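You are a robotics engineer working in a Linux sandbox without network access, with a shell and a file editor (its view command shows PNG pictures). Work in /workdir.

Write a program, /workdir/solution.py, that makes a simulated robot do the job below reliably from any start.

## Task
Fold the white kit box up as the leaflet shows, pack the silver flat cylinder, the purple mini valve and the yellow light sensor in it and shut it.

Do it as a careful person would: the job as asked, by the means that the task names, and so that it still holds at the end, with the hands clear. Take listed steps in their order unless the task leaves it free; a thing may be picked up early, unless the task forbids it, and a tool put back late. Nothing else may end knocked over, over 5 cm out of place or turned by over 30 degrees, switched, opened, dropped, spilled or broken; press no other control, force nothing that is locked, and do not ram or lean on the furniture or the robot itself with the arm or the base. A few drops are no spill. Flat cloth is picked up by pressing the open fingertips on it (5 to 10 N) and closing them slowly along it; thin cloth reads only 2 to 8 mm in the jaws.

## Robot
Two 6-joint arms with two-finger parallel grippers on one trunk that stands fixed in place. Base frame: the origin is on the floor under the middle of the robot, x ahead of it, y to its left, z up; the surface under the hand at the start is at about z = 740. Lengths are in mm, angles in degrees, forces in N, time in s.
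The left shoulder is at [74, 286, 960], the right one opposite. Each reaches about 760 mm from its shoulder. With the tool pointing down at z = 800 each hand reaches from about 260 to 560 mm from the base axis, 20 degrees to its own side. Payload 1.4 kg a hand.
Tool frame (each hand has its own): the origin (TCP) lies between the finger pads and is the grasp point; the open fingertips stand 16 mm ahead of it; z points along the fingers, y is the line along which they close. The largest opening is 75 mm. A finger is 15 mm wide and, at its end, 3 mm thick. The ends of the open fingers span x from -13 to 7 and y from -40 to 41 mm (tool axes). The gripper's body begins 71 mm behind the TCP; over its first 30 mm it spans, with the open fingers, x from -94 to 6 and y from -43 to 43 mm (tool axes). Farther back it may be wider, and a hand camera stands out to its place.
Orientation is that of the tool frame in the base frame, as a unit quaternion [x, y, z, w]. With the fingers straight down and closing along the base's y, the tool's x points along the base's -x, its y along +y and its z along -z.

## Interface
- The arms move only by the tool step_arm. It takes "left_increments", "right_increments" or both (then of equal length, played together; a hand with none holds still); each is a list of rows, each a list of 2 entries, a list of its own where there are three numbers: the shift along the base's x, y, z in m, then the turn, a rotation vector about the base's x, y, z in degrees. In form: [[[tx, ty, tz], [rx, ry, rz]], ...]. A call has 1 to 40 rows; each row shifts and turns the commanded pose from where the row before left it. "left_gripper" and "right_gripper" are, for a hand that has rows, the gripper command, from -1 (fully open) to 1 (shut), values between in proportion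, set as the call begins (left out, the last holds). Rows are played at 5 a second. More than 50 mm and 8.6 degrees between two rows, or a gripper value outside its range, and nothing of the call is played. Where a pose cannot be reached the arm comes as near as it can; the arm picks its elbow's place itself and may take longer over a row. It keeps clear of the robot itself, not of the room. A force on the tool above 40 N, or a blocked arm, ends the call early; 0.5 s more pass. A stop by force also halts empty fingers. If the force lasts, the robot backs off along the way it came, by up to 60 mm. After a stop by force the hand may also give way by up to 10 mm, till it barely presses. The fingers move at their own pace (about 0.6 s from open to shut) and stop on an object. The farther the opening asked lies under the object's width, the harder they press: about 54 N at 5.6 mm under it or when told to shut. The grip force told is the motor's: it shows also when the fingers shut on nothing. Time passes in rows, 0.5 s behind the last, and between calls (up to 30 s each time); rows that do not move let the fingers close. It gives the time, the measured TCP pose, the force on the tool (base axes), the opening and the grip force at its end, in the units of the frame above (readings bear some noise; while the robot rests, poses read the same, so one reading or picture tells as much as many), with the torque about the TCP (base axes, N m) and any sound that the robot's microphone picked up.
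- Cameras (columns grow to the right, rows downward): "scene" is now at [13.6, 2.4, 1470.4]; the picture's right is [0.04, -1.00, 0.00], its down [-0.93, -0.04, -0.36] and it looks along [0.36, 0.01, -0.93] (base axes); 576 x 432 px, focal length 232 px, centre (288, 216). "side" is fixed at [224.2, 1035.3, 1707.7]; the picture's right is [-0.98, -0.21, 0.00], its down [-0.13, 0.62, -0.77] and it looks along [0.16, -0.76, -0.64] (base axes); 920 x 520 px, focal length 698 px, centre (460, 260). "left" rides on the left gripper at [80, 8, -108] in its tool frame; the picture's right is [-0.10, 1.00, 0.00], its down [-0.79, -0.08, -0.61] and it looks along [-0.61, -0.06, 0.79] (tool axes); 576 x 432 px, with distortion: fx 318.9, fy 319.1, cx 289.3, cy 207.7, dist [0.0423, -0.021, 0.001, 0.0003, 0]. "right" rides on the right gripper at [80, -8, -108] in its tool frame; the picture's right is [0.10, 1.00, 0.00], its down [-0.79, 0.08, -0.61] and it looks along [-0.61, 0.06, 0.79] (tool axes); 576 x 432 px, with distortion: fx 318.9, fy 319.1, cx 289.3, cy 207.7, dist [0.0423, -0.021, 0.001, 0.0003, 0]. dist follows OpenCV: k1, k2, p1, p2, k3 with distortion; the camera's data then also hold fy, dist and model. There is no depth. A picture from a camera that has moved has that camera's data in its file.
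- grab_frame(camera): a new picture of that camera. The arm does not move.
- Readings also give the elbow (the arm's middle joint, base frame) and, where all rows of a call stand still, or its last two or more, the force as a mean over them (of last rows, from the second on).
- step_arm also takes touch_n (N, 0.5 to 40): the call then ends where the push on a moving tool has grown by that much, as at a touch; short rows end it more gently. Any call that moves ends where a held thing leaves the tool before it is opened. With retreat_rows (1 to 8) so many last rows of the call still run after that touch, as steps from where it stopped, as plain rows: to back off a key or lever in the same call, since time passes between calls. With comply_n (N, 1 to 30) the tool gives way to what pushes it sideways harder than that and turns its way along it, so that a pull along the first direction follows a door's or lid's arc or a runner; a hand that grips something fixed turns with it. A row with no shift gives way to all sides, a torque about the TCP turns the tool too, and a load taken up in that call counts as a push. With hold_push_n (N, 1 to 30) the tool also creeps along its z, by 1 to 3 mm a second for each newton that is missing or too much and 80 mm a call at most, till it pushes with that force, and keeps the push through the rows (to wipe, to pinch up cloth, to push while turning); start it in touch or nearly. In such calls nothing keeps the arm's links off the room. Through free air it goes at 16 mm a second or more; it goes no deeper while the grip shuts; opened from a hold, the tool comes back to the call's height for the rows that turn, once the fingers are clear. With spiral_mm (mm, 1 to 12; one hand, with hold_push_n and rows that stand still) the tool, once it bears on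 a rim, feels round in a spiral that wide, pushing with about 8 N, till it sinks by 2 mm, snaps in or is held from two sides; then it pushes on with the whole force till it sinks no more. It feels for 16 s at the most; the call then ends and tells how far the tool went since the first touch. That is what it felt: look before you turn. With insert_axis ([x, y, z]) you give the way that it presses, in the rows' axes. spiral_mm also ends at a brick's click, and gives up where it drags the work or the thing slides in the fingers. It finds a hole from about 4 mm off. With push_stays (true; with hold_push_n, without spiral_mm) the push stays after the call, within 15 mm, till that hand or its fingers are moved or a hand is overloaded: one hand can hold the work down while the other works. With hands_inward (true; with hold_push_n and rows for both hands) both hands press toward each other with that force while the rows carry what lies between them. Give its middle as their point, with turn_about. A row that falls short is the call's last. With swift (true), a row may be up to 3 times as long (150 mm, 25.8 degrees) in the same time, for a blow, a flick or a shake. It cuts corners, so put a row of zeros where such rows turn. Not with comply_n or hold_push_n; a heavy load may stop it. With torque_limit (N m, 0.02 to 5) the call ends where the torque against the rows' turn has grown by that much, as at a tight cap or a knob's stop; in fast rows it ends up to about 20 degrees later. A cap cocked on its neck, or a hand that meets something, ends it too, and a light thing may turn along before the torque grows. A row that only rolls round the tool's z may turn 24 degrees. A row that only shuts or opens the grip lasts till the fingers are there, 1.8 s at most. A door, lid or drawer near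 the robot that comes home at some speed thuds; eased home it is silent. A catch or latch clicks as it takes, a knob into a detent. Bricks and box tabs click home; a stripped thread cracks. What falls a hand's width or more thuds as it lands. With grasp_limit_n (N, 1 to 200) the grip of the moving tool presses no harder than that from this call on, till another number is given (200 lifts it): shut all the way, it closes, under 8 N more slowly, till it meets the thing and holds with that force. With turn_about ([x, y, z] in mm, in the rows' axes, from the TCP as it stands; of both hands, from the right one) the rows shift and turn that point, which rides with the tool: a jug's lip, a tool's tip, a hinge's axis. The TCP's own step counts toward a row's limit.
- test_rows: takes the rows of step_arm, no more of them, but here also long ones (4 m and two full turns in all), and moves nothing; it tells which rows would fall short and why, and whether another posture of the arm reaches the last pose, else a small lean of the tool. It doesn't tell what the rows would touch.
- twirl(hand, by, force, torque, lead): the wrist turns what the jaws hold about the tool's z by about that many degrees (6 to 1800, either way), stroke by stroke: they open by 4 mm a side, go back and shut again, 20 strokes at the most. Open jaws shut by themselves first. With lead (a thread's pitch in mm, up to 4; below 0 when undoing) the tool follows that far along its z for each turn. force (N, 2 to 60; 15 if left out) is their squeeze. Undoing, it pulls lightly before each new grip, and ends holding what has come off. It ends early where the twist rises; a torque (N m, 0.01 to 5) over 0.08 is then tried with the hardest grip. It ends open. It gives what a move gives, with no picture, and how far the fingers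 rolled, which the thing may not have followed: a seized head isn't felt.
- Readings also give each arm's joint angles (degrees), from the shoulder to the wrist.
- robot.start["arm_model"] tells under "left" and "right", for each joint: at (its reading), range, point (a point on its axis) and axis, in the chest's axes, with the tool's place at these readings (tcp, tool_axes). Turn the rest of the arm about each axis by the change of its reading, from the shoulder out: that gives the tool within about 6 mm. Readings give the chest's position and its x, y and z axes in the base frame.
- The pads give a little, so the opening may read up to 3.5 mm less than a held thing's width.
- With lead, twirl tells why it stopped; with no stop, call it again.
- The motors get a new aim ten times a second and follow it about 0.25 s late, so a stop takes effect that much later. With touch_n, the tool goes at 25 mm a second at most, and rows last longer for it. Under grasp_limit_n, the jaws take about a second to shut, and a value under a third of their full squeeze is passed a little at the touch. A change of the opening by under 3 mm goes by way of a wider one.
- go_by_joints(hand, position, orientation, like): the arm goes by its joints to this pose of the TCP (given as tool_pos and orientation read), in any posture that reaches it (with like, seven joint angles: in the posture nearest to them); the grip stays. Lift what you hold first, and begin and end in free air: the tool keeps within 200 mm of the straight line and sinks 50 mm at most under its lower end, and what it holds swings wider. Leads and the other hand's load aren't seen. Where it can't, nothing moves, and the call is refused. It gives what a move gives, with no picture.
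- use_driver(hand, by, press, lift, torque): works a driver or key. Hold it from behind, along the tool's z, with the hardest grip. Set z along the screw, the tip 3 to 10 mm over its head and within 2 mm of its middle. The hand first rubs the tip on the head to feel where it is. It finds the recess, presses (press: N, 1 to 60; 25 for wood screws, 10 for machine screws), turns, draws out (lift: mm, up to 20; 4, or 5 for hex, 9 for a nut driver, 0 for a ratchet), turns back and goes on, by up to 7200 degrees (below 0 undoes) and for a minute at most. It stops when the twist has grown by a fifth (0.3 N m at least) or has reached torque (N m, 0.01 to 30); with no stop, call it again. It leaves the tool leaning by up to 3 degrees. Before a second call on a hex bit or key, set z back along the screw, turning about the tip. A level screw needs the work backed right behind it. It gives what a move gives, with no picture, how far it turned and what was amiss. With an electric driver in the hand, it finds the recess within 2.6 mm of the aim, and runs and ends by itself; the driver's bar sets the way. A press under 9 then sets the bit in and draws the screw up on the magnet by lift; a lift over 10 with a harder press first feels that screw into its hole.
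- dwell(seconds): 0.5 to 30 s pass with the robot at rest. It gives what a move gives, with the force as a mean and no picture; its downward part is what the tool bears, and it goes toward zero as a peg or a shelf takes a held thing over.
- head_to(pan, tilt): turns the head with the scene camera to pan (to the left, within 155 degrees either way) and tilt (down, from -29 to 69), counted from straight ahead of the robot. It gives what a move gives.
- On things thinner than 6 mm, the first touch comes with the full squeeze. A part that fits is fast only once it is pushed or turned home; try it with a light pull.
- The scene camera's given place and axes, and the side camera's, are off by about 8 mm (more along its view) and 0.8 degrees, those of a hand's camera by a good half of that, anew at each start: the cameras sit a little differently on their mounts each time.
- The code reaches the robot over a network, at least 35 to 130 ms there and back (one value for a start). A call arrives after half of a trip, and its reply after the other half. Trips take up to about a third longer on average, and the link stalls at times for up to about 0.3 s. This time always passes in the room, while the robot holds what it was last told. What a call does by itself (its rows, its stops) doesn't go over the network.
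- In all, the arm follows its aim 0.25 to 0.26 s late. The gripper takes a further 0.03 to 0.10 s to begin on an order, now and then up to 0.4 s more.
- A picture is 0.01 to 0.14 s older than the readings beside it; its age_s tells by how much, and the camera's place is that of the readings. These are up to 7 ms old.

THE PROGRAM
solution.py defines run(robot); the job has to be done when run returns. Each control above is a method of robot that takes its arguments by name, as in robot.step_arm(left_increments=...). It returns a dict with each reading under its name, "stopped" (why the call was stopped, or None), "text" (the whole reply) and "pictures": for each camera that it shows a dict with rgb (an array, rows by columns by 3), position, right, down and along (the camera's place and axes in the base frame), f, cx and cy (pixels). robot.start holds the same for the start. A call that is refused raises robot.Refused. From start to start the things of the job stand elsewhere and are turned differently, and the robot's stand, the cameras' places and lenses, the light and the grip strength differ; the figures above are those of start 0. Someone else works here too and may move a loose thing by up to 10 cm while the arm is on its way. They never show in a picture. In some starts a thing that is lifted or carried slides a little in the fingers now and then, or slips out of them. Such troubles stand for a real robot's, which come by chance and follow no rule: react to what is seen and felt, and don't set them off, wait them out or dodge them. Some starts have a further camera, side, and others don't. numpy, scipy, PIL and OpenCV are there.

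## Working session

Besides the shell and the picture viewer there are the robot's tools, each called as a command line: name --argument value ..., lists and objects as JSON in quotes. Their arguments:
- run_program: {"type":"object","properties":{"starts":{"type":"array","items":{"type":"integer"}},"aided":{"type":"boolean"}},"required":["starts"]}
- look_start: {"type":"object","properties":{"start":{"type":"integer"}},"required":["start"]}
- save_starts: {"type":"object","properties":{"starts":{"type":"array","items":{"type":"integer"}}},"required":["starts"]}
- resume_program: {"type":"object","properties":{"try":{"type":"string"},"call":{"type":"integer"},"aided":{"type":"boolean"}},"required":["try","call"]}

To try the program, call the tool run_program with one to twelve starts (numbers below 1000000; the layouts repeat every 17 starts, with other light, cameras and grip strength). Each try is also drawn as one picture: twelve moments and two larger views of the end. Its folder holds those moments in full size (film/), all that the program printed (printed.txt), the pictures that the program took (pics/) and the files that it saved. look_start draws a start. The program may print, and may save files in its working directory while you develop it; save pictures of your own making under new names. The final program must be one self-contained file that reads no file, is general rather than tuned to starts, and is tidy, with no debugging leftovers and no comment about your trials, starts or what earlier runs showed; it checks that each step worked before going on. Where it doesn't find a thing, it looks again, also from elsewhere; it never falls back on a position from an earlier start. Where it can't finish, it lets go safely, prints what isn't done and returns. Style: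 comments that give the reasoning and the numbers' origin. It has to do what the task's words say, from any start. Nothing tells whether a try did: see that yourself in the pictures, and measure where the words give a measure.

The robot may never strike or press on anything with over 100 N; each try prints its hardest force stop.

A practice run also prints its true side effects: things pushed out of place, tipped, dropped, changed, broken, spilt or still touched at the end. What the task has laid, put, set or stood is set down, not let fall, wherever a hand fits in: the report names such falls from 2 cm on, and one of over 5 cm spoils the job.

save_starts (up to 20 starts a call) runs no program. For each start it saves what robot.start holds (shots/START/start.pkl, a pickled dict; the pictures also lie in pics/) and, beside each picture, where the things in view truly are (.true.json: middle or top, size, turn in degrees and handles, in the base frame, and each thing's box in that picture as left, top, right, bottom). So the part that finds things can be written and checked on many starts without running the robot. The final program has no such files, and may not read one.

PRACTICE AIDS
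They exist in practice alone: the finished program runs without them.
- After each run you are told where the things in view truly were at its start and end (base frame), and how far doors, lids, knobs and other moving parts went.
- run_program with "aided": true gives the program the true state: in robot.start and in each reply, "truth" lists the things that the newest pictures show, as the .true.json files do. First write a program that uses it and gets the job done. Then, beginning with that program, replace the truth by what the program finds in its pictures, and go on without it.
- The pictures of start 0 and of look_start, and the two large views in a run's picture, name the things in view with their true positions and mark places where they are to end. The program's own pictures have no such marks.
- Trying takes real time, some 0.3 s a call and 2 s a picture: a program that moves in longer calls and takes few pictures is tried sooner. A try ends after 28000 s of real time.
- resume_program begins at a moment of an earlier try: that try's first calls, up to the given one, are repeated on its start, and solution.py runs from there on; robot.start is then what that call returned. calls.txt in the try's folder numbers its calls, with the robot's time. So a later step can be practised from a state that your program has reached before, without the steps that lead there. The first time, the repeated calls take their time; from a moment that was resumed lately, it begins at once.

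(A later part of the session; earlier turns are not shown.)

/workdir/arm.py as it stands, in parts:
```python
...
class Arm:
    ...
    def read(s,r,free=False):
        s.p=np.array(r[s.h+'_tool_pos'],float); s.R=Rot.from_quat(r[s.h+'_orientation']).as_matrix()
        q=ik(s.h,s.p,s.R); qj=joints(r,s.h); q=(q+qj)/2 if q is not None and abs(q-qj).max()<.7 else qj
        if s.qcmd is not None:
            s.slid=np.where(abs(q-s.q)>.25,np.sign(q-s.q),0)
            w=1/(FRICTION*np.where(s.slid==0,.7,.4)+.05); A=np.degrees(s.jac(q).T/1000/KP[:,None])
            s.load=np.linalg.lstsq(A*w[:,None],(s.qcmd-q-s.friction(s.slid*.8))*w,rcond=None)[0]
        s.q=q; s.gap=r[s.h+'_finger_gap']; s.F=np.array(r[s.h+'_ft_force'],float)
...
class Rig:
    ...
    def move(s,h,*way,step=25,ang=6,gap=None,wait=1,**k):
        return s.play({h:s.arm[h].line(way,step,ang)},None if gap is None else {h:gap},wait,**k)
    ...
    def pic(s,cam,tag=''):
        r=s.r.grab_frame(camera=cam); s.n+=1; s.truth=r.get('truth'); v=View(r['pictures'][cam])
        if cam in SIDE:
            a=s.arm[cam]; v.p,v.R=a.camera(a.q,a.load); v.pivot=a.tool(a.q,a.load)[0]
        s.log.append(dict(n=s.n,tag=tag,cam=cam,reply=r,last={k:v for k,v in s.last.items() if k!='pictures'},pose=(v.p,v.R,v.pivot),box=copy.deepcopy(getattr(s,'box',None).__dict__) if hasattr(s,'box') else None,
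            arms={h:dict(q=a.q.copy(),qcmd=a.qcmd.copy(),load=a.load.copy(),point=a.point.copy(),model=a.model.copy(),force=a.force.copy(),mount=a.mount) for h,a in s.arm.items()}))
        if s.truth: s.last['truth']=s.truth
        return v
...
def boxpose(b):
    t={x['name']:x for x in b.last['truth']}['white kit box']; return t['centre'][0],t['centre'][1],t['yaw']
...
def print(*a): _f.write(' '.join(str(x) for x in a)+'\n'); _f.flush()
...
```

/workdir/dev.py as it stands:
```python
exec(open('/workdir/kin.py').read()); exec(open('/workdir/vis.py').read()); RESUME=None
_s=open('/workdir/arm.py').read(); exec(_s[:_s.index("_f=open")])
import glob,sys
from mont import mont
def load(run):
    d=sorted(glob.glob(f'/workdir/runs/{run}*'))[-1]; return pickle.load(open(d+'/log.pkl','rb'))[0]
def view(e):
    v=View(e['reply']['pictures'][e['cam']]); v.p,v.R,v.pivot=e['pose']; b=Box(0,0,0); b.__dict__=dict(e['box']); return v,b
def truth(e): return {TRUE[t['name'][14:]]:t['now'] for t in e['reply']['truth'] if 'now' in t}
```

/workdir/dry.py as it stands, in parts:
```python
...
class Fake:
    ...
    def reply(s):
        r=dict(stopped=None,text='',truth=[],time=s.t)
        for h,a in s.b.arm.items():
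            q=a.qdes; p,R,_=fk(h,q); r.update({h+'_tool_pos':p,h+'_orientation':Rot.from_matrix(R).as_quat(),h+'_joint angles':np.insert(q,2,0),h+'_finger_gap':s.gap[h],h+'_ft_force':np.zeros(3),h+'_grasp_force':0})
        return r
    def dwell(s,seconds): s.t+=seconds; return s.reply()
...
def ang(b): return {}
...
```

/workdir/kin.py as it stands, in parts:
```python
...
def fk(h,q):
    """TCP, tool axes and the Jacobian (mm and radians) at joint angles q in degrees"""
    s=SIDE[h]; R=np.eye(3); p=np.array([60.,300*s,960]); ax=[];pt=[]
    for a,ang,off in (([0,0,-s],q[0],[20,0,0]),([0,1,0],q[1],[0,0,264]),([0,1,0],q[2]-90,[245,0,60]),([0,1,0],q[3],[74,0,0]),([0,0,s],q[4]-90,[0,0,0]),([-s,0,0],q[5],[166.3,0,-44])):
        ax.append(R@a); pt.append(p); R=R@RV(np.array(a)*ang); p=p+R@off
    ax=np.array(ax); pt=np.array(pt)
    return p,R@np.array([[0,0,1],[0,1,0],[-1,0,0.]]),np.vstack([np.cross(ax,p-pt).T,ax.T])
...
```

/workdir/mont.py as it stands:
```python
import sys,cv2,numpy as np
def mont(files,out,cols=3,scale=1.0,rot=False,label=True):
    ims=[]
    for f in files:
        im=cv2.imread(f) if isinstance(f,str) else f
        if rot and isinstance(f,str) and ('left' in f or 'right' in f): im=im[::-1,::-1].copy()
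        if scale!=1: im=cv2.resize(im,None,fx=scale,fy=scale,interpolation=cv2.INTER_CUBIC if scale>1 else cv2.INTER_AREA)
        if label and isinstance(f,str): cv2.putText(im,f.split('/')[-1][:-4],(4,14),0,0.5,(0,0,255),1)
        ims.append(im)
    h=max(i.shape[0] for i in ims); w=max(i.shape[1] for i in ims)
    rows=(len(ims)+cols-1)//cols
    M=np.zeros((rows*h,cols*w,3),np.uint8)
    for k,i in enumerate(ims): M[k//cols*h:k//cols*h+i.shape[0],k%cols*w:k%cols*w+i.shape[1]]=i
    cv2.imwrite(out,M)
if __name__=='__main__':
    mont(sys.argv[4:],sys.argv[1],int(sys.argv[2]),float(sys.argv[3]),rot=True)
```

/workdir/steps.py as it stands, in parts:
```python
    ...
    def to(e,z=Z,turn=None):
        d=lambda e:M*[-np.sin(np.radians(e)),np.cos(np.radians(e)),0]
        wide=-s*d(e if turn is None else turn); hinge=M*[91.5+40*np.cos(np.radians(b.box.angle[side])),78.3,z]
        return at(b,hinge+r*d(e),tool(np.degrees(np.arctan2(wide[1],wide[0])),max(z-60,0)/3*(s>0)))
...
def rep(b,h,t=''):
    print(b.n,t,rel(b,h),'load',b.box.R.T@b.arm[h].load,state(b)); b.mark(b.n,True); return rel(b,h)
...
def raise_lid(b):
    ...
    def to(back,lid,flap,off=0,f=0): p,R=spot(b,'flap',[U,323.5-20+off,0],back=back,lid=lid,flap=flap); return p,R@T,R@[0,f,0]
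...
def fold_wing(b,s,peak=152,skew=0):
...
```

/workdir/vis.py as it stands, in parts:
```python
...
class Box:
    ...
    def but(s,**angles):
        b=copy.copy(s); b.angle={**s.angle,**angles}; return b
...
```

```bash
cd /workdir && cat steps.py e.py
```

```text
PARK={h:([250,420*SIDE[h],960],tool(30*SIDE[h])) for h in SIDE}
def rel(b,h): return b.box.R.T@(b.arm[h].tip()[0]-b.box.p)+[0,0,1.5]
def at(b,p,R,F=(0,0,0)):
    """a way point given in the box's axes, with heights counted from the table"""
    return b.box.p+b.box.R@(np.asarray(p,float)-[0,0,CARD/2]),b.box.R@R,b.box.R@np.asarray(F,float)
def rise(b,h,height,gap=None):
    p,R=b.arm[h].aim; b.move(h,(p,R),([*p[:2],max(p[2],TABLE+height)],R),gap=gap)
def hold(b,h,u,v,R,force=25,clear=70,z=0):
    b.arm[h].use([2,0,TIP]); b.swing(h,*at(b,[u,v,clear+20],R)[:2],gap=0)
    b.move(h,at(b,[u,v,z+14],R)); b.settle(h); b.move(h,at(b,[u,v,z+2],R),at(b,[u,v,z+3],R,[0,0,-force]),step=4); rep(b,h,'held')
def polar(a): t=np.radians(a); return np.array([np.cos(t),0,np.sin(t)]),np.array([-np.sin(t),0,np.cos(t)])
def edge_pad(b,s,gap,lean,tilt=20):
    R=RY(s*lean)@tool(90,tilt); b.arm['right'].use([4,s*np.sign(R[0,1])*gap/2,TIP+1]); return R
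def crease_side(b,s,top=40):
    """creases the side opposite to s"""
    h='right'; M=np.array([s,1,1]); V=-20; G=56; lean=8 if s>0 else 6; name='side'+'+-'[s<0]; a0=b.box.angle[name]
    hold(b,'left',-s*116,V+25,tool(-90 if s>0 else -70,30),20); R=edge_pad(b,s,G,lean); O=np.zeros(3)
    to=lambda p,F=(0,0,0):at(b,M*p+O,R,M*F)
    b.swing(h,*to([150,V,85])[:2],gap=G); b.look(h,tag='crease'); b.move(h,to([150,V,22])); b.settle(h); rep(b,h,'over')
    down=np.array([0,0,-1.*(a0<6)]); b.move(h,to([148,V,2]+3*down),to([148,V,2]+2*down,4*down),step=5); rep(b,h,'down')
    b.move(h,to([139,V,2]+2*down,[-3,0,0]+3*down),to([139,V,2]+2*down,[-6,0,0]+2*down),step=4); O[:]=(rep(b,h,'push')-M*[140,V,0])*[1,1,0]
    def arc(a,f,g): e,n=polar(a); return to([-91.5,V,0]+231.5*e,-f*e+g*n)
    b.move(h,arc(2,6,.4),arc(5,6,1),step=5); rep(b,h,'a5')
    b.move(h,*[arc(a,6,1.5) for a in np.linspace(10,top,5)],step=12); rep(b,h,'top')
    b.move(h,*[arc(a,4,0) for a in np.linspace(top-8,10,4)],arc(7,2,0),step=20); O[:]=0
    b.move(h,to([152,V,25]),to([150,V,85]),to([120,V-110,110])); rep(b,h,'off'); rise(b,'left',80)
    b.box=b.box.but(**{'side'+'+-'[s>0]:13.})
def fold_side(b,s):
    h='right'; M=np.array([s,1,1]); V=-45; G=56; name='side'+'+-'[s<0]; lean=8 if s>0 else 6; R=edge_pad(b,s,G,lean)
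    to=lambda p,F=(0,0,0),lean=lean:at(b,M*p,RY(s*lean)@tool(90,20),M*F)
    b.swing(h,*to([149,V,85])[:2],gap=G); b.look(h,[name],tag='side'); b.move(h,to([149,V,22])); b.settle(h); rep(b,h,'over')
    b.move(h,to([148,V,1]),step=5); b.move(h,to([138,V,1],[-1,0,0]),to([138,V,2],[-5,0,0]),step=4); rep(b,h,'push')
    def edge(a,f,g): e,n=polar(a); return to([91.5,V,1.5-8]+48.5*e-1.5*n,-f*e+g*n)
    def arc(a,r,g,lean=lean): e,n=polar(a); return to([91.5,V,1.5]+r*e-1.5*n,g*n,lean)
    for tag,way in (('a45',[edge(20,4,2),edge(32,3,4),edge(45,2,4.5)]),('a90',[edge(60,1,4.5),edge(75,0,4.5),edge(90,0,4.2)]),
                    ('a145',[arc(110,39,4),arc(130,38,4.5,12),arc(145,38,9,15)])):
        b.move(h,*way,step=6); b.box=b.box.but(**{name:int(tag[1:])}); rep(b,h,tag)
    b.dwell(20); rep(b,h,'held')
    b.move(h,arc(120,42,2,12),arc(95,42,0),arc(70,46,0),step=10); b.box=b.box.but(**{name:87,'fear'+name[-1]:-12,'bear'+name[-1]:-12}); rep(b,h,'back')
    rise(b,h,85)
def fold_ear(b,h,s,peak=155):
    t=SIDE[h]; name=('fear' if t<0 else 'bear')+'+-'[s<0]; side='side'+name[-1]; b.arm[h].use([0,0,TIP]); Z=35; r=42 if s>0 else 36
    e0=b.box.angle[name]; M=np.array([s,t,1])
    def to(e,z=Z,turn=None):
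        d=lambda e:M*[-np.sin(np.radians(e)),np.cos(np.radians(e)),0]
        wide=-s*d(e if turn is None else turn); hinge=M*[91.5+40*np.cos(np.radians(b.box.angle[side])),78.3,z]
        return at(b,hinge+r*d(e),tool(np.degrees(np.arctan2(wide[1],wide[0])),max(z-60,0)/3*(s>0)))
    def fits(e): p,R,_=to(e0,95,e); return margin(h,p-R@[0,0,TIP],R)>10
    e1=next(e for e in np.arange(e0,e0+70,3) if fits(e))
    b.swing(h,*to(e0,95,e1)[:2],gap=36); b.look(h,[name,side],tag=name); e0=b.box.angle[name]; b.move(h,to(e0,62,e1)); b.settle(h); b.move(h,to(e0,Z,e1),step=10); rep(b,h,f'astride {e1:.0f}')
    b.move(h,to(e1),gap=0,wait=7,grasp_limit_n=20); rep(b,h,f'pinch {b.arm[h].gap}')
    b.move(h,*[to(e) for e in np.linspace(e1,90,8)[1:]],ang=7); b.box=b.box.but(**{name:90}); rep(b,h,'e90')
    b.move(h,*[to(e) for e in np.linspace(90,peak,6)[1:]],ang=7); b.box=b.box.but(**{name:peak}); rep(b,h,'peak')
    b.dwell(14)
    b.move(h,*[to(e) for e in np.linspace(peak,90,6)[1:]],ang=7); b.box=b.box.but(**{name:90}); rep(b,h,'back')
    b.move(h,to(90),gap=36,wait=3); rep(b,h,'open'); b.move(h,to(90,60)); rep(b,h,'z60'); b.move(h,to(90,95)); rep(b,h,'up')
def front_pose(angles,r=48.1):
    """(v, z) of the point r along the inner wall, and the wall's direction"""
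    w=np.radians(np.cumsum(angles)); d=np.c_[0*w,-np.cos(w),np.sin(w)]
    return np.array([0,-81.5,1.5])+[48,6.9,r]@d,d[2],np.array([0,d[2,2],-d[2,1]])
def lift_front(b):
    h='right'; G=20; U=np.array([-10,0,0]); b.arm[h].use([1,-G/2,TIP]); O=np.zeros(3)
    to=lambda p,F=(0,0,0),lean=45:at(b,U+O+p,RX(lean)@DOWN,F)
    b.swing(h,*to([0,-195,90])[:2],gap=G); b.look(h,tag='front'); b.move(h,to([0,-195,22])); b.settle(h); rep(b,h,'over')
    b.move(h,to([0,-194,1]),to([0,-194,2],[0,0,-4]),step=5); rep(b,h,'down')
    b.move(h,to([0,-184,2],[0,3,-3]),to([0,-184,2],[0,8,-2]),step=4); O[:]=(rep(b,h,'push')-U-[0,-184.5,0])*[1,1,0]
    def arc(w,f,g): p,d,n=front_pose([w,0,0]); return to(p,-f*d+g*n)
    b.move(h,arc(4,8,.5),arc(10,8,1.5),step=5); rep(b,h,'w10')
    b.move(h,arc(20,8,2),arc(30,7,2),arc(45,6,2),step=8); rep(b,h,'w45')
    b.move(h,arc(35,3,1),arc(22,1,0),step=10); O[:]=0; b.move(h,to([0,-195,35])); b.box=b.box.but(front=14); rep(b,h,'off')
def raise_front(b):
    h='right'; G=20; U=np.array([-10,0,0]); b.arm[h].use([1,-G/2,TIP])
    def edge(w,lean,g,off=0):
        p,d,n=front_pose(w); R=RX(lean)@DOWN; return at(b,U+p-1.5*n+R@[0,-off,11],R,g*n)
    def face(w,lean,g):
        p,d,n=front_pose(w,37); return at(b,U+p-1.5*n,RX(lean)@DOWN,g*n)
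    w0=b.box.angle['front']; b.move(h,edge([w0,0,0],40,0,8),step=8); rep(b,h,'under')
    b.move(h,edge([w0,0,0],40,0),edge([30,6,6],32,2),edge([45,7,7],25,2),edge([60,7,7],18,2),step=8); b.box=b.box.but(front=60); rep(b,h,'w60')
    b.move(h,edge([75,7,7],10,2),face([90,7,7],10,2.2),step=8); b.box=b.box.but(front=90); rep(b,h,'w90')
    b.move(h,face([90,20,14],10,3.5),face([90,35,25],10,4),face([90,50,40],10,4.5),step=6); b.box=b.box.but(top=50,inner=40); rep(b,h,'t90')
    b.dwell(5); rep(b,h,'held')
    b.move(h,face([90,35,25],10,2),face([80,25,20],10,1),face([60,20,15],10,0),face([40,15,10],10,0),step=12); b.box=b.box.but(front=52,top=24,inner=18); rep(b,h,'back')
    rise(b,h,115)
def roll_front(b):
    h='right'; G=55; U=np.array([-10,0,0]); b.arm[h].use([1,G/2,TIP]); w0=[b.box.angle[k] for k in('front','top','inner')]
    def face(w,lean,g,off=0,up=0):
        p,d,n=front_pose(w,37); return at(b,U+p-(1.5+off+5*abs(n[1]))*n+[0,0,up],RX(lean)@DOWN,g*n)
    b.move(h,face(w0,10,0,12,35),gap=G); b.move(h,face(w0,10,0,10)); rep(b,h,'behind')
    b.move(h,face(w0,10,0),face([72,30,22],10,1),face([90,36,28],8,2),step=8); b.box=b.box.but(front=90); rep(b,h,'w90')
    b.move(h,face([90,45,35],4,3.5),face([90,55,45],0,4.5),step=6); b.box=b.box.but(top=55,inner=45); rep(b,h,'level')
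    for g,z in ((46,38),(36,25),(22,17),(0,15)):
        b.arm[h].use([1,-max(g,10)/2,TIP]); b.move(h,at(b,U+[0,-83,z],DOWN,[0,3,-4 if g>30 else 0]),gap=g,step=4,wait=3,grasp_limit_n=30); b.box=b.box.but(top=90,inner=60); rep(b,h,f'g{g} {b.arm[h].gap}')
    b.box=b.box.but(top=90,inner=90); b.move(h,at(b,U+[0,-83,15],DOWN),gap=30,wait=3); rep(b,h,'open'); rise(b,h,100); rep(b,h,'up')
def rep(b,h,t=''):
    print(b.n,t,rel(b,h),'load',b.box.R.T@b.arm[h].load,state(b)); b.mark(b.n,True); return rel(b,h)
def spot(b,name,uvw,**angles):
    R,p=b.box.but(**angles).frames(); i=NAMES.index(name); return p[i]+R[i]@np.asarray(uvw,float),R[i]
def lift_lid(b):
    h='left'; G=24; U=30; b.arm[h].use([1,G/2,TIP]); O=np.zeros(3)
    to=lambda p,F=(0,0,0),lean=45:at(b,O+p,RX(-lean)@DOWN,F)
    b.swing(h,*to([U,335,90])[:2],gap=G); b.look(h,tag='lid'); b.move(h,to([U,335,22])); b.settle(h); rep(b,h,'over')
    b.move(h,to([U,331,1]),to([U,331,2],[0,0,-2]),step=5); rep(b,h,'down')
    b.move(h,to([U,323,2],[0,-1,-1.5]),to([U,323,2],[0,-3,-1.5]),to([U,323,2],[0,-5,-1]),step=2); O[:]=(rep(b,h,'push')-[U,323.5,0])*[1,1,0]
    def arc(a,f,g):
        t=np.radians(a); d,n=np.array([0,np.cos(t),np.sin(t)]),np.array([0,-np.sin(t),np.cos(t)])
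        return to([U,81.5,1.5]+(242-a*a/250)*d,g*n-f*d)
    b.move(h,arc(2,5,.5),arc(5,4.5,1),step=5); rep(b,h,'b5')
    b.move(h,arc(12,4,1),arc(22,3.5,1),arc(32,3.5,1),step=12); rep(b,h,'b32')
    b.move(h,arc(22,3,.5),arc(12,2,0),step=15); O[:]=0; b.move(h,to([U,350,45])); b.box=b.box.but(lid=10); rep(b,h,'off')
def raise_lid(b):
    h='left'; G=40; U=30; b.arm[h].use([1,G/2,TIP]); w0=np.array([b.box.angle['back'],b.box.angle['lid']])
    def edge(w,lean,off=0):
        R=b.box.R@RX(-lean)@DOWN; return spot(b,'flap',[U,323.5,-1.5],back=w[0],lid=w[1],flap=0)[0]+R@[0,0,17]+b.box.R@[0,off,0],R
    b.move(h,edge(w0,50,40),gap=G); b.pic(h,'lid'); b.move(h,edge(w0,50),step=10); rep(b,h,'under')
    b.move(h,*[edge(w0+t*([20,22]-w0),50) for t in(.33,.67,1)],step=12); b.box=b.box.but(back=20,lid=22); rep(b,h,'raised')
    b.arm[h].use([0,0,TIP]); T=np.array([[-1,0,0],[0,0,-1],[0,-1,0.]])
    def to(back,lid,flap,off=0,f=0): p,R=spot(b,'flap',[U,323.5-20+off,0],back=back,lid=lid,flap=flap); return p,R@T,R@[0,f,0]
    b.move(h,to(20,22,0),gap=0,wait=7,step=4,grasp_limit_n=40); rep(b,h,f'pinch {b.arm[h].gap}')
    b.move(h,to(35,12,-3,f=1),to(50,5,-5,f=2),step=12); b.box=b.box.but(back=50,lid=5); rep(b,h,'b50')
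    b.move(h,*[to(a,0,(50-a)/2,f=2) for a in(60,70,80,91)],step=15); b.box=b.box.but(back=90,lid=0); rep(b,h,'b90')
    b.dwell(8)
    b.move(h,*[to(a,2,(40-a)/2.5) for a in(80,70,60,50)],step=20); b.box=b.box.but(back=50,lid=2,flap=-4); rep(b,h,'back')
    b.move(h,to(50,2,-4),gap=30,wait=3); b.move(h,to(50,2,-4,45)); rep(b,h,'off')
def fold_wing(b,s,peak=152,skew=0):
    h='left'; name='wing'+'+-'[s<0]; b.arm[h].use([0,0,TIP]); k=np.radians(skew); r=32; back=b.box.angle['back']
    z=np.array([-s*np.sin(k),-np.cos(k),0]); x=np.array([-s*np.cos(k),np.sin(k),0]); T=np.c_[x,np.cross(z,x),z]
    def to(e,off=0,turn=None):
        p,_=spot(b,name,[s*(87+r),277.5-.4*r-13+off,0],**{name:e,'back':back}); return p,spot(b,name,[0,0,0],**{name:e if turn is None else turn,'back':back})[1]@T
    def fits(e): p,R=to(0,45,e); return margin(h,p-R@[0,0,TIP],R)>6
    e1=next(e for e in np.arange(0,60,3) if fits(e))
    b.swing(h,*to(0,55,e1),gap=40); b.pic(h,name); b.move(h,to(0,25,e1)); b.settle(h); b.move(h,to(0,0,e1),step=10); rep(b,h,f'astride {e1:.0f}')
    b.move(h,to(e1),gap=0,wait=7,grasp_limit_n=40); rep(b,h,f'pinch {b.arm[h].gap}')
    b.move(h,*[to(e) for e in np.linspace(e1,90,8)[1:]],ang=7); b.box=b.box.but(**{name:90}); rep(b,h,'e90')
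    b.move(h,*[to(e) for e in np.linspace(90,peak,6)[1:]],ang=7); b.box=b.box.but(**{name:peak}); rep(b,h,'peak')
    b.dwell(20); rep(b,h,'held')
    b.move(h,*[to(e) for e in np.linspace(peak,90,6)[1:]],ang=7); b.box=b.box.but(**{name:90}); rep(b,h,'back')
    b.move(h,to(90),gap=25,wait=3); b.move(h,to(90,80)); rep(b,h,'up')
def fold_flap(b,peak=105):
    h='left'; b.arm[h].use([0,0,TIP]); back=b.box.angle['back']; T=np.array([[-1,0,0],[0,0,-1],[0,-1,0.]])
    def to(e,back,off=0): p,R=spot(b,'flap',[0,323.5-24+off,0],flap=e,back=back); return p,R@T
    b.swing(h,*to(0,back,55),gap=40); b.pic(h,'flap'); b.move(h,to(0,back,35)); b.settle(h); b.move(h,to(0,back),step=10); rep(b,h,'astride')
    b.move(h,to(0,back),gap=0,wait=7,grasp_limit_n=40); rep(b,h,f'pinch {b.arm[h].gap}')
    b.move(h,*[to(e,back+(12-back)*e/peak) for e in np.linspace(0,peak,10)[1:]],ang=7); b.box=b.box.but(back=12,flap=peak); rep(b,h,'peak')
    b.move(h,*[to(e,a) for e,a in zip(np.linspace(peak,57,5),np.linspace(12,35,5))][1:],ang=7); b.box=b.box.but(back=35,flap=57); rep(b,h,'back')
    b.move(h,to(57,35),gap=30,wait=3); b.move(h,to(57,35,50)); rep(b,h,'up')
def shift_box(b,x,y,yaw):
    h='right'; b.arm[h].use([1,0,TIP]); to=lambda z:at(b,[-10,-78,z],DOWN)
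    b.move(h,to(70),gap=30); b.move(h,to(26)); b.move(h,to(26),gap=0,wait=7,grasp_limit_n=25); rep(b,h,'pinch')
    b.box=Box(x,y,yaw).but(**b.box.angle); b.move(h,to(26),step=12,ang=3); b.settle(h); rep(b,h,'shifted')
    b.move(h,to(26),gap=30,wait=3); b.move(h,to(85))
def sync(b,*names): a=ang(b); b.box=b.box.but(**{k:a[k] for k in names if k in a})
def main(b):
    lift_lid(b); b.pic('side'); sync(b,'back','lid'); raise_lid(b); b.pic('side'); sync(b,'back','lid'); rep(b,'left','end')
    fold_wing(b,1); fold_wing(b,-1); b.pic('side'); rep(b,'left','wings')
```

```bash
cd /workdir && ./lg 046; ls runs/046*; ls runs/046*/pics | tail; cat crop.py dry.py; nproc; free -g
```

```text
273 left look 93 230 d [-1. 0.9 -0.5] [0.2 -0.2 0.2] 
275 over [31 336 22] F[0 2 3] box [400, -102, 741] 16.0 bear+=90 bear-=91 fear+=90 fear-=90 flap=0 front=90 inner=98 lid=-0 side+=89 side-=90 top=81
276 down [30 332 3] F[0 0 -2] 
277 push [32 323 3] F[0 -4 1] flap=-0
278 b5 [33 322 23] F[0 -4 2] flap=0 lid=3
279 b32 [31 280 130] F[0 -2 -1] flap=4 lid=28
281 off [25 347 42] F[1 2 3] back=0 flap=1
285 under [26 308 22] F[0 0 1] lid=9
286 raised [29 258 133] F[0 1 2] lid=26
287 pinch 2 [25 255 129] F[1 2 3] lid=27
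288 b50 [24 216 172] F[1 3 5] flap=-5 lid=20
289 b90 [27 97 218] F[1 -2 2] back=71 flap=-18
291 back [26 219 172] F[1 2 4] flap=-6 lid=13
293 off [28 249 206] F[0 2 3] back=32
294 end [28 249 206] F[0 2 3] 
STOP ['stopped in row 2 (right hand): the force on the tool passed its limit at 40 N (the readings are from after the stop); the commanded pose is now the measured one']
END Stop()

calls.txt
ck_275.pkl
ck_276.pkl
ck_277.pkl
ck_278.pkl
ck_279.pkl
ck_281.pkl
ck_285.pkl
ck_286.pkl
ck_287.pkl
ck_288.pkl
ck_289.pkl
ck_291.pkl
ck_293.pkl
ck_294.pkl
film
film.png
log.pkl
log.txt
pics
printed.txt
solution.py
340_side.json
340_side.png
342_left.json
342_left.png
353_side.json
353_side.png
355_left.json
355_left.png
358_side.json
358_side.png
"""crop.py [first [count]]: side pictures cropped round the box, hand pictures turned upright"""
from dev import *
d=sorted(glob.glob('runs/*'))[-1]; L=pickle.load(open(d+'/log.pkl','rb'))[0]
cams=sys.argv[1].split(',') if len(sys.argv)>1 else ['side']; L=[e for e in L if e['cam'] in cams]
a=int(sys.argv[2]) if len(sys.argv)>2 else 0; n=int(sys.argv[3]) if len(sys.argv)>3 else 6; ims=[]
for e in L[a:][:n]:
    v,b=view(e); im=v.rgb[...,::-1]
    if e['cam'] in('side','scene'):
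        x=v.project(b.p+[0,0,40]); k=3.2 if e['cam']=='side' else 4; im=cv2.warpAffine(im.copy(),np.float32([[k,0,320-k*x[0]],[0,k,240-k*x[1]]]),(640,480),flags=cv2.INTER_CUBIC)
    else: im=cv2.resize(im[::-1,::-1],(640,480))
    cv2.putText(im,f"{e['n']} {e['cam']} {e['tag']}",(4,16),0,.6,(0,0,255),1); ims.append(im)
print(len(L)); mont(ims,'v/a.png',min(3,len(ims)))
"""dry run of solution.py's main on a perfect robot: reach margins and clearances per call"""
import sys,base64,io
src=open('/workdir/solution.py').read().replace("_f=open('log.txt','w')","_f=open('/tmp/drylog.txt','w')"); exec(src); exec(open('/workdir/meet.py').read()); CAP=np.load('/workdir/v/caps.npy')
import builtins; say=builtins.print
def cloud(gap):
    P=[];K=[]
    for z in np.arange(16,-70,-3.):
        x0=np.interp(-z,[-16,1,22,39,49,54],[-5,-20,-40,-60,-80,-105]); t=np.interp(-z,[-16,0,20,38,54],[3,8,15,22,30])
        for s in(1,-1):
            for x in np.linspace(x0,6.5,max(3,int((6.5-x0)/4))):
                for y in(0,t): P.append((x,s*(gap/2+y),z)); K.append('tip' if z>-6 else 'finger')
    for x in np.linspace(-94,6,26):
        for y in np.linspace(-43,43,22):
            for z in(-71,-101): P.append((x,y,z)); K.append('body')
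    for z in np.arange(-101,-190,-6):
        for a in np.arange(0,6.3,.3): P.append((-44+32*np.cos(a),32*np.sin(a),z)); K.append('motor')
    for x in np.arange(-10,70,4): P.append((x,0,-120)); K.append('camera')
    for d in np.array(np.meshgrid(*[np.linspace(-16,16,5)]*3)).reshape(3,-1).T: P.append(d+[86,0,-114]); K.append('camera')
    return np.array(P,float),np.array(K)
from scipy.spatial import cKDTree
def hits(P,K,box):
    R,p=box.frames(); out=set()
    for i,(n,o) in enumerate(HULLS):
        X=(P-p[i])@R[i]; m=(abs(X[:,2])<3.5)&((X[:,:2]@n.T-o).max(1)<2)&(K!='tip')
        out|={f'{k}/{NAMES[i]}' for k in K[m]}
    return out
class Fake:
    def __init__(s,b): s.b=b; s.gap={h:a.gap for h,a in b.arm.items()}; s.pose={h:a.cmd for h,a in b.arm.items()}; s.reset(); s.t=0
    def reset(s): s.m=dict(joint=99,arms=999,hands=999,plate=999,table=999,far=0); s.hit=set()
    def reply(s):
        r=dict(stopped=None,text='',truth=[],time=s.t)
        for h,a in s.b.arm.items():
            q=a.qdes; p,R,_=fk(h,q); r.update({h+'_tool_pos':p,h+'_orientation':Rot.from_matrix(R).as_quat(),h+'_joint angles':np.insert(q,2,0),h+'_finger_gap':s.gap[h],h+'_ft_force':np.zeros(3),h+'_grasp_force':0})
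        return r
    def dwell(s,seconds): s.t+=seconds; return s.reply()
    def step_arm(s,**k):
        for h in SIDE:
            if h+'_gripper' in k: s.gap[h]=(1-k[h+'_gripper'])*37.5
        n=len(k.get('left_increments') or k['right_increments']); s.t+=n*.2+.7
        for i in range(n):
            for h in SIDE:
                if h+'_increments' in k: d,w=k[h+'_increments'][i]; s.pose[h]=(s.pose[h][0]+np.array(d)*1000,RV(w)@s.pose[h][1])
            s.m['joint']=min(s.m['joint'],*[margin(h,*s.pose[h]) for h in SIDE])
            if s.m['joint']>-99: s.m['arms']=min(s.m['arms'],gaps(*[links(h,ik(h,*s.pose[h])) for h in SIDE],CAP).min())
            for h in SIDE:
                P=cloud(s.gap[h])[0]@s.pose[h][1].T+s.pose[h][0] if i in(0,n//2,n-1) else None
                if P is not None: s.m['plate']=min(s.m['plate'],np.hypot(np.maximum(P[:,0]-160,0),np.maximum(abs(P[:,2]-841)-25,0)).min())
        W={}
        for h,a in s.b.arm.items():
            P,K=cloud(s.gap[h]); p,R=a.tool(a.qdes,a.force); P=P@R.T+p; W[h]=P
            s.m['table']=min(s.m['table'],P[K!='tip',2].min()-740); s.m['far']=max(s.m['far'],(P[:,0]-(P[:,2]-740)*.5).max()); s.hit|={h[0]+':'+x for x in hits(P,K,s.b.box)}
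        s.m['hands']=min(s.m['hands'],cKDTree(W['left']).query(W['right'])[0].min())
        return s.reply()
d=pickle.loads(base64.b64decode(RESUME)); b=Rig.__new__(Rig); b.__dict__=d; b.log=[]; b.moves=[]
for h in SIDE: a=Arm.__new__(Arm); a.__dict__=d['arm'][h]; b.arm[h]=a
x=Box(0,0,0); x.__dict__=d['box']; b.box=x
if len(sys.argv)>1: b.box=Box(*map(float,sys.argv[1:4])).but(**b.box.angle)
F=b.r=Fake(b); b.last=F.reply(); b.dry=True
Rig.look=Rig.pic=Rig.mark=Rig.settle=lambda *a,**k:None
def rep(b,h,t=''):
    if F.m['joint']!=99: say(f'{t:12s}',' '.join(f'{k} {v:3.0f}'+('!' if v<dict(joint=4,arms=15,hands=8,plate=12,table=6,far=0)[k] else ' ') for k,v in F.m.items()),*sorted(F.hit))
    F.reset(); return rel(b,h)
def state(b): return ""
def ang(b): return {}
try: main(b)
except AssertionError as e: say('END',e)
say('time',round(F.t))
2
               total        used        free      shared  buff/cache   available
Mem:               3           0           3           0           0           3
Swap:              0           0           0
```

```bash
cd /workdir && python3 crop.py side,left 0 6; tail -30 runs/046*/calls.txt; cat runs/046*/printed.txt | tail -20
```

```text
6
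270 672.7 s step_arm
271 675.3 s step_arm
272 677.6 s step_arm
273 677.8 s grab_frame
274 679.6 s step_arm
275 680.7 s step_arm
276 682.7 s step_arm
277 684.9 s step_arm
278 686.7 s step_arm
279 690.2 s step_arm
280 692.6 s step_arm
281 694.2 s step_arm
282 694.3 s grab_frame
283 695.8 s step_arm
284 695.9 s grab_frame
285 697.9 s step_arm
286 701.6 s step_arm
287 704.6 s step_arm
288 707.2 s step_arm
289 710.7 s step_arm
290 719.2 s dwell
291 722.1 s step_arm
292 723.7 s step_arm
293 725.4 s step_arm
294 725.5 s grab_frame
295 728.1 s step_arm
296 728.3 s grab_frame
297 729.9 s step_arm
298 731.0 s step_arm
299 731.1 s grab_frame
```

View /workdir/v/a.png

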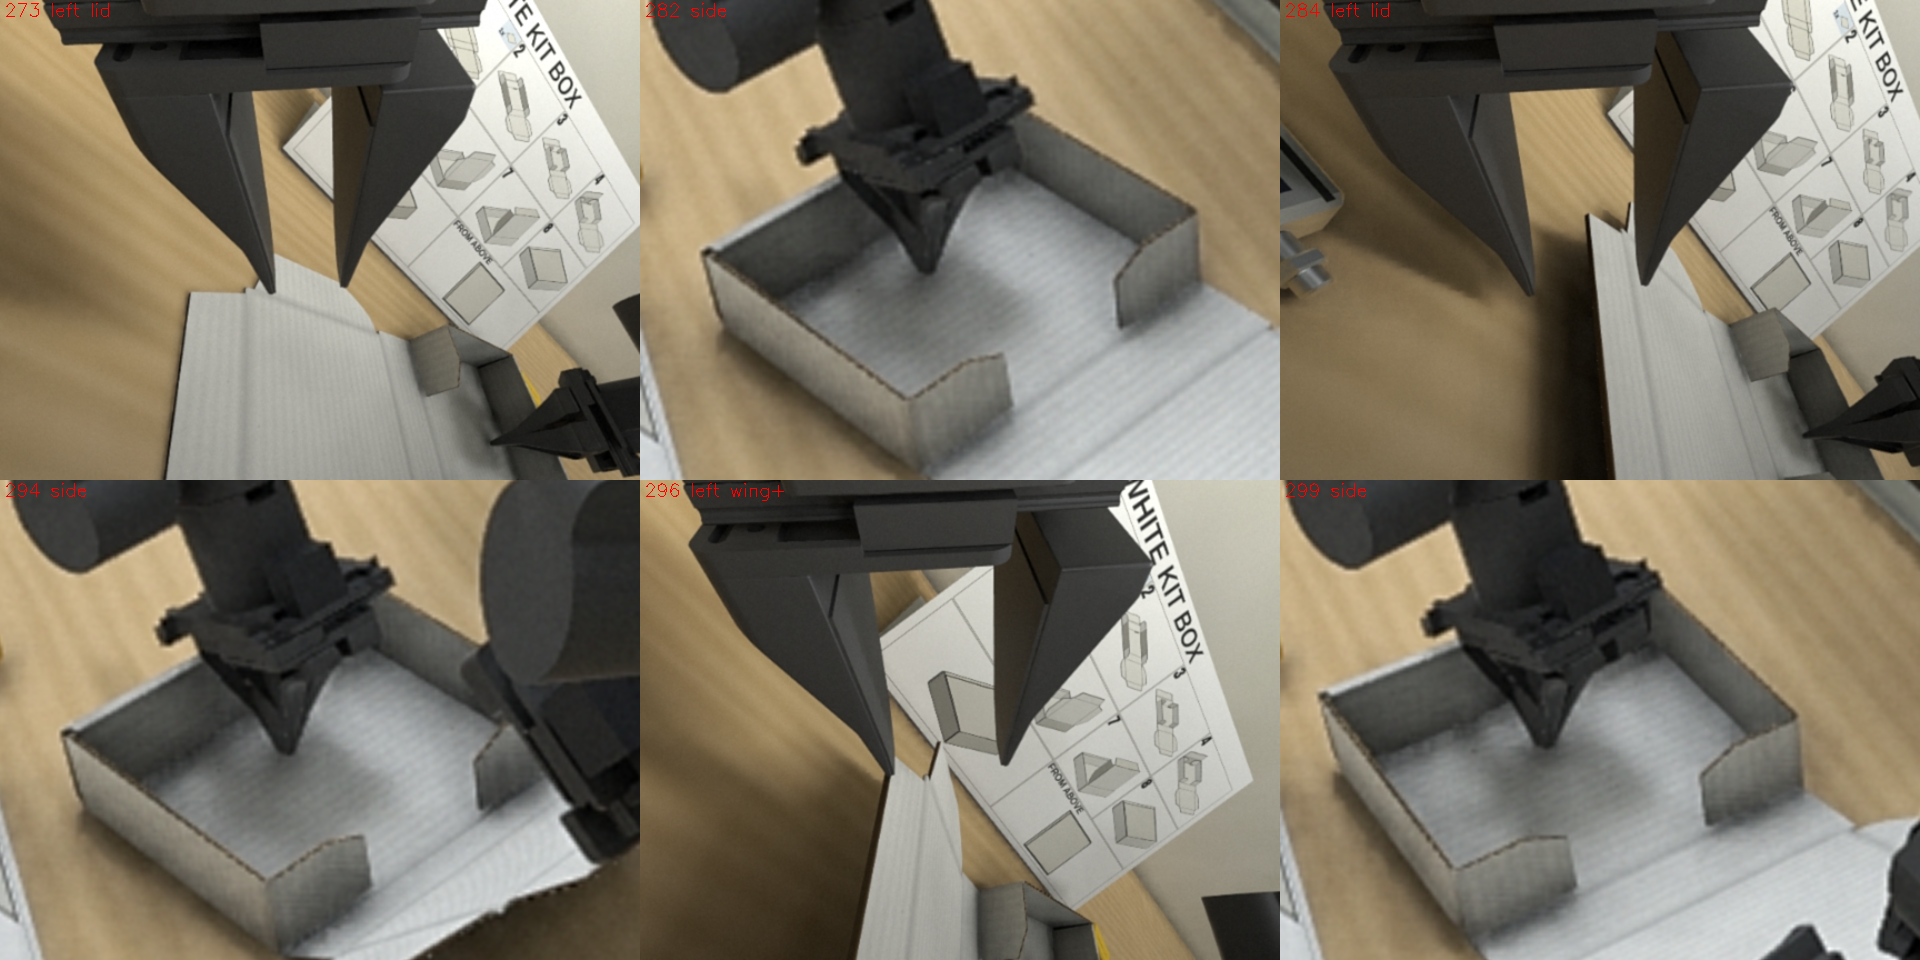

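```bash
cd /workdir && cat dev.py && python3 - <<'E'
from dev import *
L,M=pickle.load(open(glob.glob('runs/046*')[0]+'/log.pkl','rb'))
d=pickle.load(open(glob.glob('runs/046*')[0]+'/ck_294.pkl','rb'))
B=Box(0,0,0); B.__dict__=d['box']; print(B.p,B.yaw,B.angle)
for m in M[-6:]:
    n,h,qc,q,qd,way,F,Fr=m
    print(n,h,'qcmd',qc,'q',q,'qdes',qd,'F',Fr)
    for qq in(qd,q):
        p,R,_=fk(h,qq); print('   ',B.R.T@(p+16*R[:,2]-B.p), 'z',B.R.T@R[:,2]*100)
for e in L[-3:]:
    print(e['n'],{k:v for k,v in e['last'].items() if 'force' in k or 'pos' in k})
    print([(t['name'][14:],t.get('now')) for t in e['reply']['truth'] if 'now' in t])
E
```

```text
exec(open('/workdir/kin.py').read()); exec(open('/workdir/vis.py').read()); RESUME=None
_s=open('/workdir/arm.py').read(); exec(_s[:_s.index("_f=open")])
import glob,sys
from mont import mont
def load(run):
    d=sorted(glob.glob(f'/workdir/runs/{run}*'))[-1]; return pickle.load(open(d+'/log.pkl','rb'))[0]
def view(e):
    v=View(e['reply']['pictures'][e['cam']]); v.p,v.R,v.pivot=e['pose']; b=Box(0,0,0); b.__dict__=dict(e['box']); return v,b
def truth(e): return {TRUE[t['name'][14:]]:t['now'] for t in e['reply']['truth'] if 'now' in t}
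[ 399.  -104.1  741.5] 16.226764283955678 {'base': 0.0, 'back': 32.2, 'lid': 2, 'flap': -4, 'front': 90, 'top': 82, 'inner': 98, 'side+': np.float64(87.61340869283207), 'fear+': 88, 'bear+': 90, 'wing+': 0.0, 'side-': np.float64(89.40409942902978), 'fear-': 88, 'bear-': 90, 'wing-': 0.0}
291 left qcmd [  9.8  12.5 114.4  35.1  53.   27.7] q [ 10.7  13.9 113.4  36.4  54.5  28.4] qdes [ 10.1  13.7 113.6  35.7  53.6  28.3] F [ 6.2 -1.6  0. ]
    [ 34.7 221.2 163.5] z [ -5.2 -63.6 -77. ]
    [ 31.8 220.7 161.4] z [ -5.9 -62.2 -78.1]
292 left qcmd [  9.8  12.5 114.4  35.1  53.   27.7] q [ 10.6  13.7 113.6  35.9  54.3  28.4] qdes [ 10.1  13.7 113.6  35.7  53.6  28.3] F [ 6.5 -1.9 -0.3]
    [ 34.7 221.2 163.5] z [ -5.2 -63.6 -77. ]
    [ 33.1 220.5 162.3] z [ -5.3 -62.7 -77.7]
293 left qcmd [  5.    8.3 109.5  47.3  51.5  22. ] q [  5.7   9.4 110.7  46.4  52.4  23. ] qdes [  5.3   9.5 110.3  46.8  52.1  22.6] F [ 0.2 -2.  -3.3]
    [ 34.2 250.6 198.1] z [ -5.5 -63.9 -76.7]
    [ 32.7 249.6 196.4] z [ -5.5 -63.5 -77.1]
295 left qcmd [ -5.8  36.6 101.1  32.4  35.8  12.3] q [ -5.8  35.2 102.3  36.5  37.3  13.4] qdes [ -5.6  35.3 101.8  33.   36.3  12.8] F [-7.6  1.8  3.9]
    [123.7 264.1 116.4] z [ -4.9 -81.1 -58.3]
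    [111.6 269.2 114.4] z [ -8.2 -79.4 -60.2]
297 left qcmd [ -1.9  38.8 103.9  24.3  37.8  19. ] q [ -4.6  36.9 103.1  26.5  39.8  17.9] qdes [ -2.1  37.5 103.1  24.8  37.3  18.5] F [-1.9 11.5  6.8]
    [124.  239.8  98.3] z [ -4.7 -80.9 -58.6]
    [133.  259.9  95.6] z [ -0.8 -78.3 -62.2]
298 left qcmd [  0.6  39.4 103.9  22.6  36.7  19.6] q [ -3.8  36.9 103.2  23.4  40.5  18.4] qdes [ -2.1  37.5 103.1  24.8  37.3  18.5] F [-0.9 -0.8 -0.2]
    [124.  239.8  98.3] z [ -4.7 -80.9 -58.6]
    [139.8 254.   94. ] z [  1.7 -78.3 -62.2]
294 {'left_tool_pos': [358.8, 154.7, 950.4], 'left_ft_force': [0.2, -2.0, -3.3], 'left_grasp_force': 0.1, 'right_tool_pos': [408.4, -136.3, 756.1], 'right_ft_force': [-0.4, -1.0, 25.2], 'right_grasp_force': 30.3, 'chest position': [-0.2, 0.1, 960.1]}
[('inner wall', 97.7), ('front wall', 89.5), ('wall top', 81.4), ('right front ear', 89.6), ('left front ear', 89.6), ('lid flap', -5.5), ('right side', 89.1), ('left side', 89.6), ('left back ear', 91.0), ('right back ear', 90.0), ('back wall', 32.2)]
296 {'left_tool_pos': [428.7, 198.1, 865.7], 'left_ft_force': [-7.6, 1.8, 3.9], 'left_grasp_force': 0.1, 'right_tool_pos': [412.1, -137.8, 755.6], 'right_ft_force': [-0.5, -0.4, 23.7], 'right_grasp_force': 29.7, 'chest position': [-0.3, 0.1, 960.1]}
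[('inner wall', 97.7), ('front wall', 89.5), ('wall top', 81.4), ('right front ear', 89.6), ('left front ear', 89.6), ('lid flap', -5.9), ('right side', 89.1), ('left side', 89.6), ('left back ear', 91.0), ('right back ear', 90.0), ('right lid wing', 0.9)]
299 {'left_tool_pos': [458.6, 190.9, 845.6], 'left_ft_force': [-0.9, -0.8, -0.2], 'left_grasp_force': 0.1, 'right_tool_pos': [417.1, -145.7, 758.5], 'right_ft_force': [-0.8, -1.6, 2.3], 'right_grasp_force': 0.0, 'chest position': [0.0, 0.0, 960.1]}
[('inner wall', 97.7), ('front wall', 89.5), ('wall top', 81.4), ('lid flap', -6.1), ('right front ear', 89.6), ('left front ear', 89.6), ('right side', 89.1), ('left side', 89.6), ('right back ear', 90.0), ('left back ear', 90.9), ('right lid wing', 0.9)]
```

```bash
cd /workdir && python3 - <<'E'
import re
s=open('steps.py').read()
old=s[s.index("    b.move(h,to(35,12,-3,f=1)"):s.index("def fold_wing")]
new='''    b.move(h,to(35,18,-8,f=2),to(50,18,-15,f=2),step=12); b.box=b.box.but(back=50,lid=18); rep(b,h,'b50')
    b.move(h,*[to(a,l,f,f=2) for a,l,f in((60,18,-18),(70,18,-22),(80,20,-26),(91,26,-34))],step=15); b.box=b.box.but(back=90,lid=26); b.pic('side'); rep(b,h,'b90')
    b.move(h,*[to(a,l,f) for a,l,f in((80,22,-26),(70,18,-20),(55,16,-14),(42,14,-8))],step=20); b.box=b.box.but(back=42,lid=14,flap=-8); rep(b,h,'back')
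    b.move(h,to(42,14,-8),gap=30,wait=3); b.move(h,to(42,14,-8,45)); rep(b,h,'off')
'''
s=s.replace(old,new)
open('steps.py','w').write(s)
E
cat > e.py <<'E'
def sync(b,*names):
    a={}
    for c in ('side','scene'): b.pic(c); a.update(ang(b))
    x,y,yaw=boxpose(b); print('sync',{k:a.get(k) for k in names})
    b.box=b.box.but(**{k:a[k] for k in names if k in a})
def main(b):
    b.r.head_to(pan=0,tilt=62); b.n+=1
    sync(b,'back','lid'); raise_lid(b); sync(b,'back','lid','flap'); rep(b,'left','end')
    fold_wing(b,1); sync(b,'back','lid','flap','wing+'); fold_wing(b,-1); sync(b,'back','lid','flap','wing-'); rep(b,'left','wings')
E
./mk 046 281 && python3 dry.py
```

```text
runs/046_start9
Traceback (most recent call last):
  File "/workdir/dry.py", line 65, in <module>
    try: main(b)
         ~~~~^^^
  File "<string>", line 525, in main
AttributeError: 'Fake' object has no attribute 'head_to'
```

```bash
cd /workdir && python3 - <<'E'
s=open('dry.py').read()
s=s.replace("    def dwell(s,seconds): s.t+=seconds; return s.reply()","    def dwell(s,seconds): s.t+=seconds; return s.reply()\n    def head_to(s,**k): return s.reply()")
s=s.replace("def ang(b): return {}","def ang(b): return {}\ndef sync(b,*n): pass")
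open('dry.py','w').write(s)
E
python3 dry.py
```

```text
under        joint  36  arms 244  hands 241  plate  48  table  24  far 422 
raised       joint  36  arms 202  hands 196  plate  64  table  24  far 422 
pinch 0.0    joint  36  arms 202  hands 211  plate  99  table  24  far 422 
b50          joint  36  arms 155  hands 161  plate 120  table  24  far 422 
END ('unreachable', 'left', array([430.5, -40.4, 964.7]), None)
time 14
```

resume_program --try "046_start9" --call 281 --aided true

```text
start 9: the program ran to its end; ended at 709 s after 10 calls; force stops 0; side effects: kit box is still touched; kit box flap is still touched; picture: runs/047_start9/film.png
truly, at the start (base frame, mm): white kit box middle [349.0, -75.0, 741.0], turned 2.0 degrees; silver flat cylinder middle [301.0, 320.0, 749.0], turned -109.0 degrees; white kit box inside top [349.0, -74.0, 743.0], turned 2.0 degrees; purple mini valve middle [376.0, -560.0, 749.0], turned -61.0 degrees; yellow light sensor middle [538.0, -286.0, 749.0], turned 55.0 degrees; white kit box inner wall middle [354.0, -235.0, 741.0], turned to 0.0 degrees (shut 90.0, open 0.0); white kit box left back ear middle [230.0, 26.0, 741.0], turned to 0.0 degrees (shut 90.0, open 0.0); white kit box wall top middle [353.0, -209.0, 741.0], turned to -0.0 degrees (shut 90.0, open 0.0); white kit box front wall middle [352.0, -181.0, 741.0], turned to -0.0 degrees (shut 90.0, open 0.0); white kit box back wall middle [346.0, 30.0, 741.0], turned to -0.0 degrees (shut 90.0, open 0.0); white kit box left lid wing middle [237.0, 131.0, 741.0], turned to 0.0 degrees (shut 90.0, open 0.0); white kit box left side middle [233.0, -79.0, 741.0], turned to 0.0 degrees (shut 90.0, open 0.0); white kit box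 left front ear middle [237.0, -186.0, 741.0], turned to -0.0 degrees (shut 90.0, open 0.0); white kit box lid middle [343.0, 131.0, 741.0], turned to 0.0 degrees (shut 90.0, open 0.0); white kit box right front ear middle [468.0, -179.0, 741.0], turned to -0.0 degrees (shut 90.0, open 0.0); white kit box right back ear middle [461.0, 33.0, 741.0], turned to 0.0 degrees (shut 90.0, open 0.0)
truly, at the end (base frame, mm): white kit box middle [400.0, -102.0, 741.0], turned 16.0 degrees; silver flat cylinder middle [301.0, 320.0, 749.0], turned -109.0 degrees; white kit box inside top [400.0, -101.0, 743.0], turned 16.0 degrees; purple mini valve middle [376.0, -560.0, 749.0], turned -61.0 degrees; yellow light sensor middle [538.0, -286.0, 749.0], turned 55.0 degrees; white kit box lid flap middle [348.0, 81.0, 930.0], turned to -10.8 degrees (shut 90.0, open 0.0); white kit box inner wall middle [421.0, -174.0, 767.0], turned to 97.7 degrees (shut 90.0, open 0.0); white kit box front wall middle [423.0, -181.0, 766.0], turned to 89.5 degrees (shut 90.0, open 0.0); white kit box wall top middle [422.0, -178.0, 790.0], turned to 81.4 degrees (shut 90.0, open 0.0); white kit box right front ear middle [482.0, -160.0, 766.0], turned to 89.6 degrees (shut 90.0, open 0.0); white kit box right side middle [489.0, -77.0, 766.0], turned to 89.1 degrees (shut 90.0, open 0.0); white kit box left side middle [312.0, -128.0, 766.0], turned to 89.6 degrees (shut 90.0, open 0.0); white kit box lid middle [359.0, 40.0, 844.0], turned to 23.4 degrees (shut 90.0, open 0.0); white kit box left back ear middle [317.0, -45.0, 766.0], turned to 91.0 degrees (shut 90.0, open 0.0); white kit box right back ear middle [441.0, -9.0, 766.0], turned to 90.1 degrees (shut 90.0, open 0.0); white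 kit box right lid wing middle [460.0, 70.0, 847.0], turned to 0.9 degrees (shut 90.0, open 0.0)
truly, parts that move: white kit box inner wall turns from 90 (shut) to 0 (open) degrees: 0 at the start, 0 to 97.7 on the way, 97.7 at the end; white kit box left back ear turns from 90 (shut) to 0 (open) degrees: 0 at the start, 0 to 91 on the way, 91 at the end; white kit box wall top turns from 90 (shut) to 0 (open) degrees: -0 at the start, -0 to 81.4 on the way, 81.4 at the end; white kit box front wall turns from 90 (shut) to 0 (open) degrees: -0 at the start, -0 to 89.5 on the way, 89.5 at the end; white kit box back wall turns from 90 (shut) to 0 (open) degrees: -0 at the start, -0 to -0 on the way, 0 at the end; white kit box left lid wing turns from 90 (shut) to 0 (open) degrees: 0 at the start, 0 to 0 on the way, 0 at the end; white kit box left side turns from 90 (shut) to 0 (open) degrees: 0 at the start, 0 to 89.6 on the way, 89.6 at the end; white kit box left front ear turns from 90 (shut) to 0 (open) degrees: -0 at the start, -0 to 89.6 on the way, 89.6 at the end
```

```bash
cd /workdir && ./lg
```

```text
sync {'back': 0, 'lid': None}
287 under [26 306 23] F[0 1 1] box [400, -102, 741] 16.0 bear+=90 bear-=91 fear+=90 flap=1 front=90 inner=98 lid=10 side+=89 side-=90 top=81
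288 raised [28 258 133] F[0 1 2] flap=2 lid=26
289 pinch 2 [26 256 129] F[1 1 2] flap=1 lid=27
290 b50 [26 190 188] F[0 0 2] flap=-11 lid=23
END AssertionError(('unreachable', 'left', array([430.5, -40.4, 964.7]), None))
```

```bash
cd /workdir && sed -i 's/G=40; U=30/G=40; U=-15/' steps.py && ./mk 046 281 && python3 dry.py
```

```text
under        joint  33  arms 239  hands 241  plate   7! table  24  far 422 
raised       joint  34  arms 197  hands 196  plate  21  table  24  far 422 
pinch 0.0    joint  36  arms 199  hands 211  plate  71  table  24  far 422 
b50          joint  36  arms 154  hands 161  plate  93  table  24  far 422 
END ('unreachable', 'left', array([391.3, -66.9, 962.2]), array([41.4, 58.2, 22.6, 90.1, 83.4, 58.2]))
time 14runs/046_start9
```

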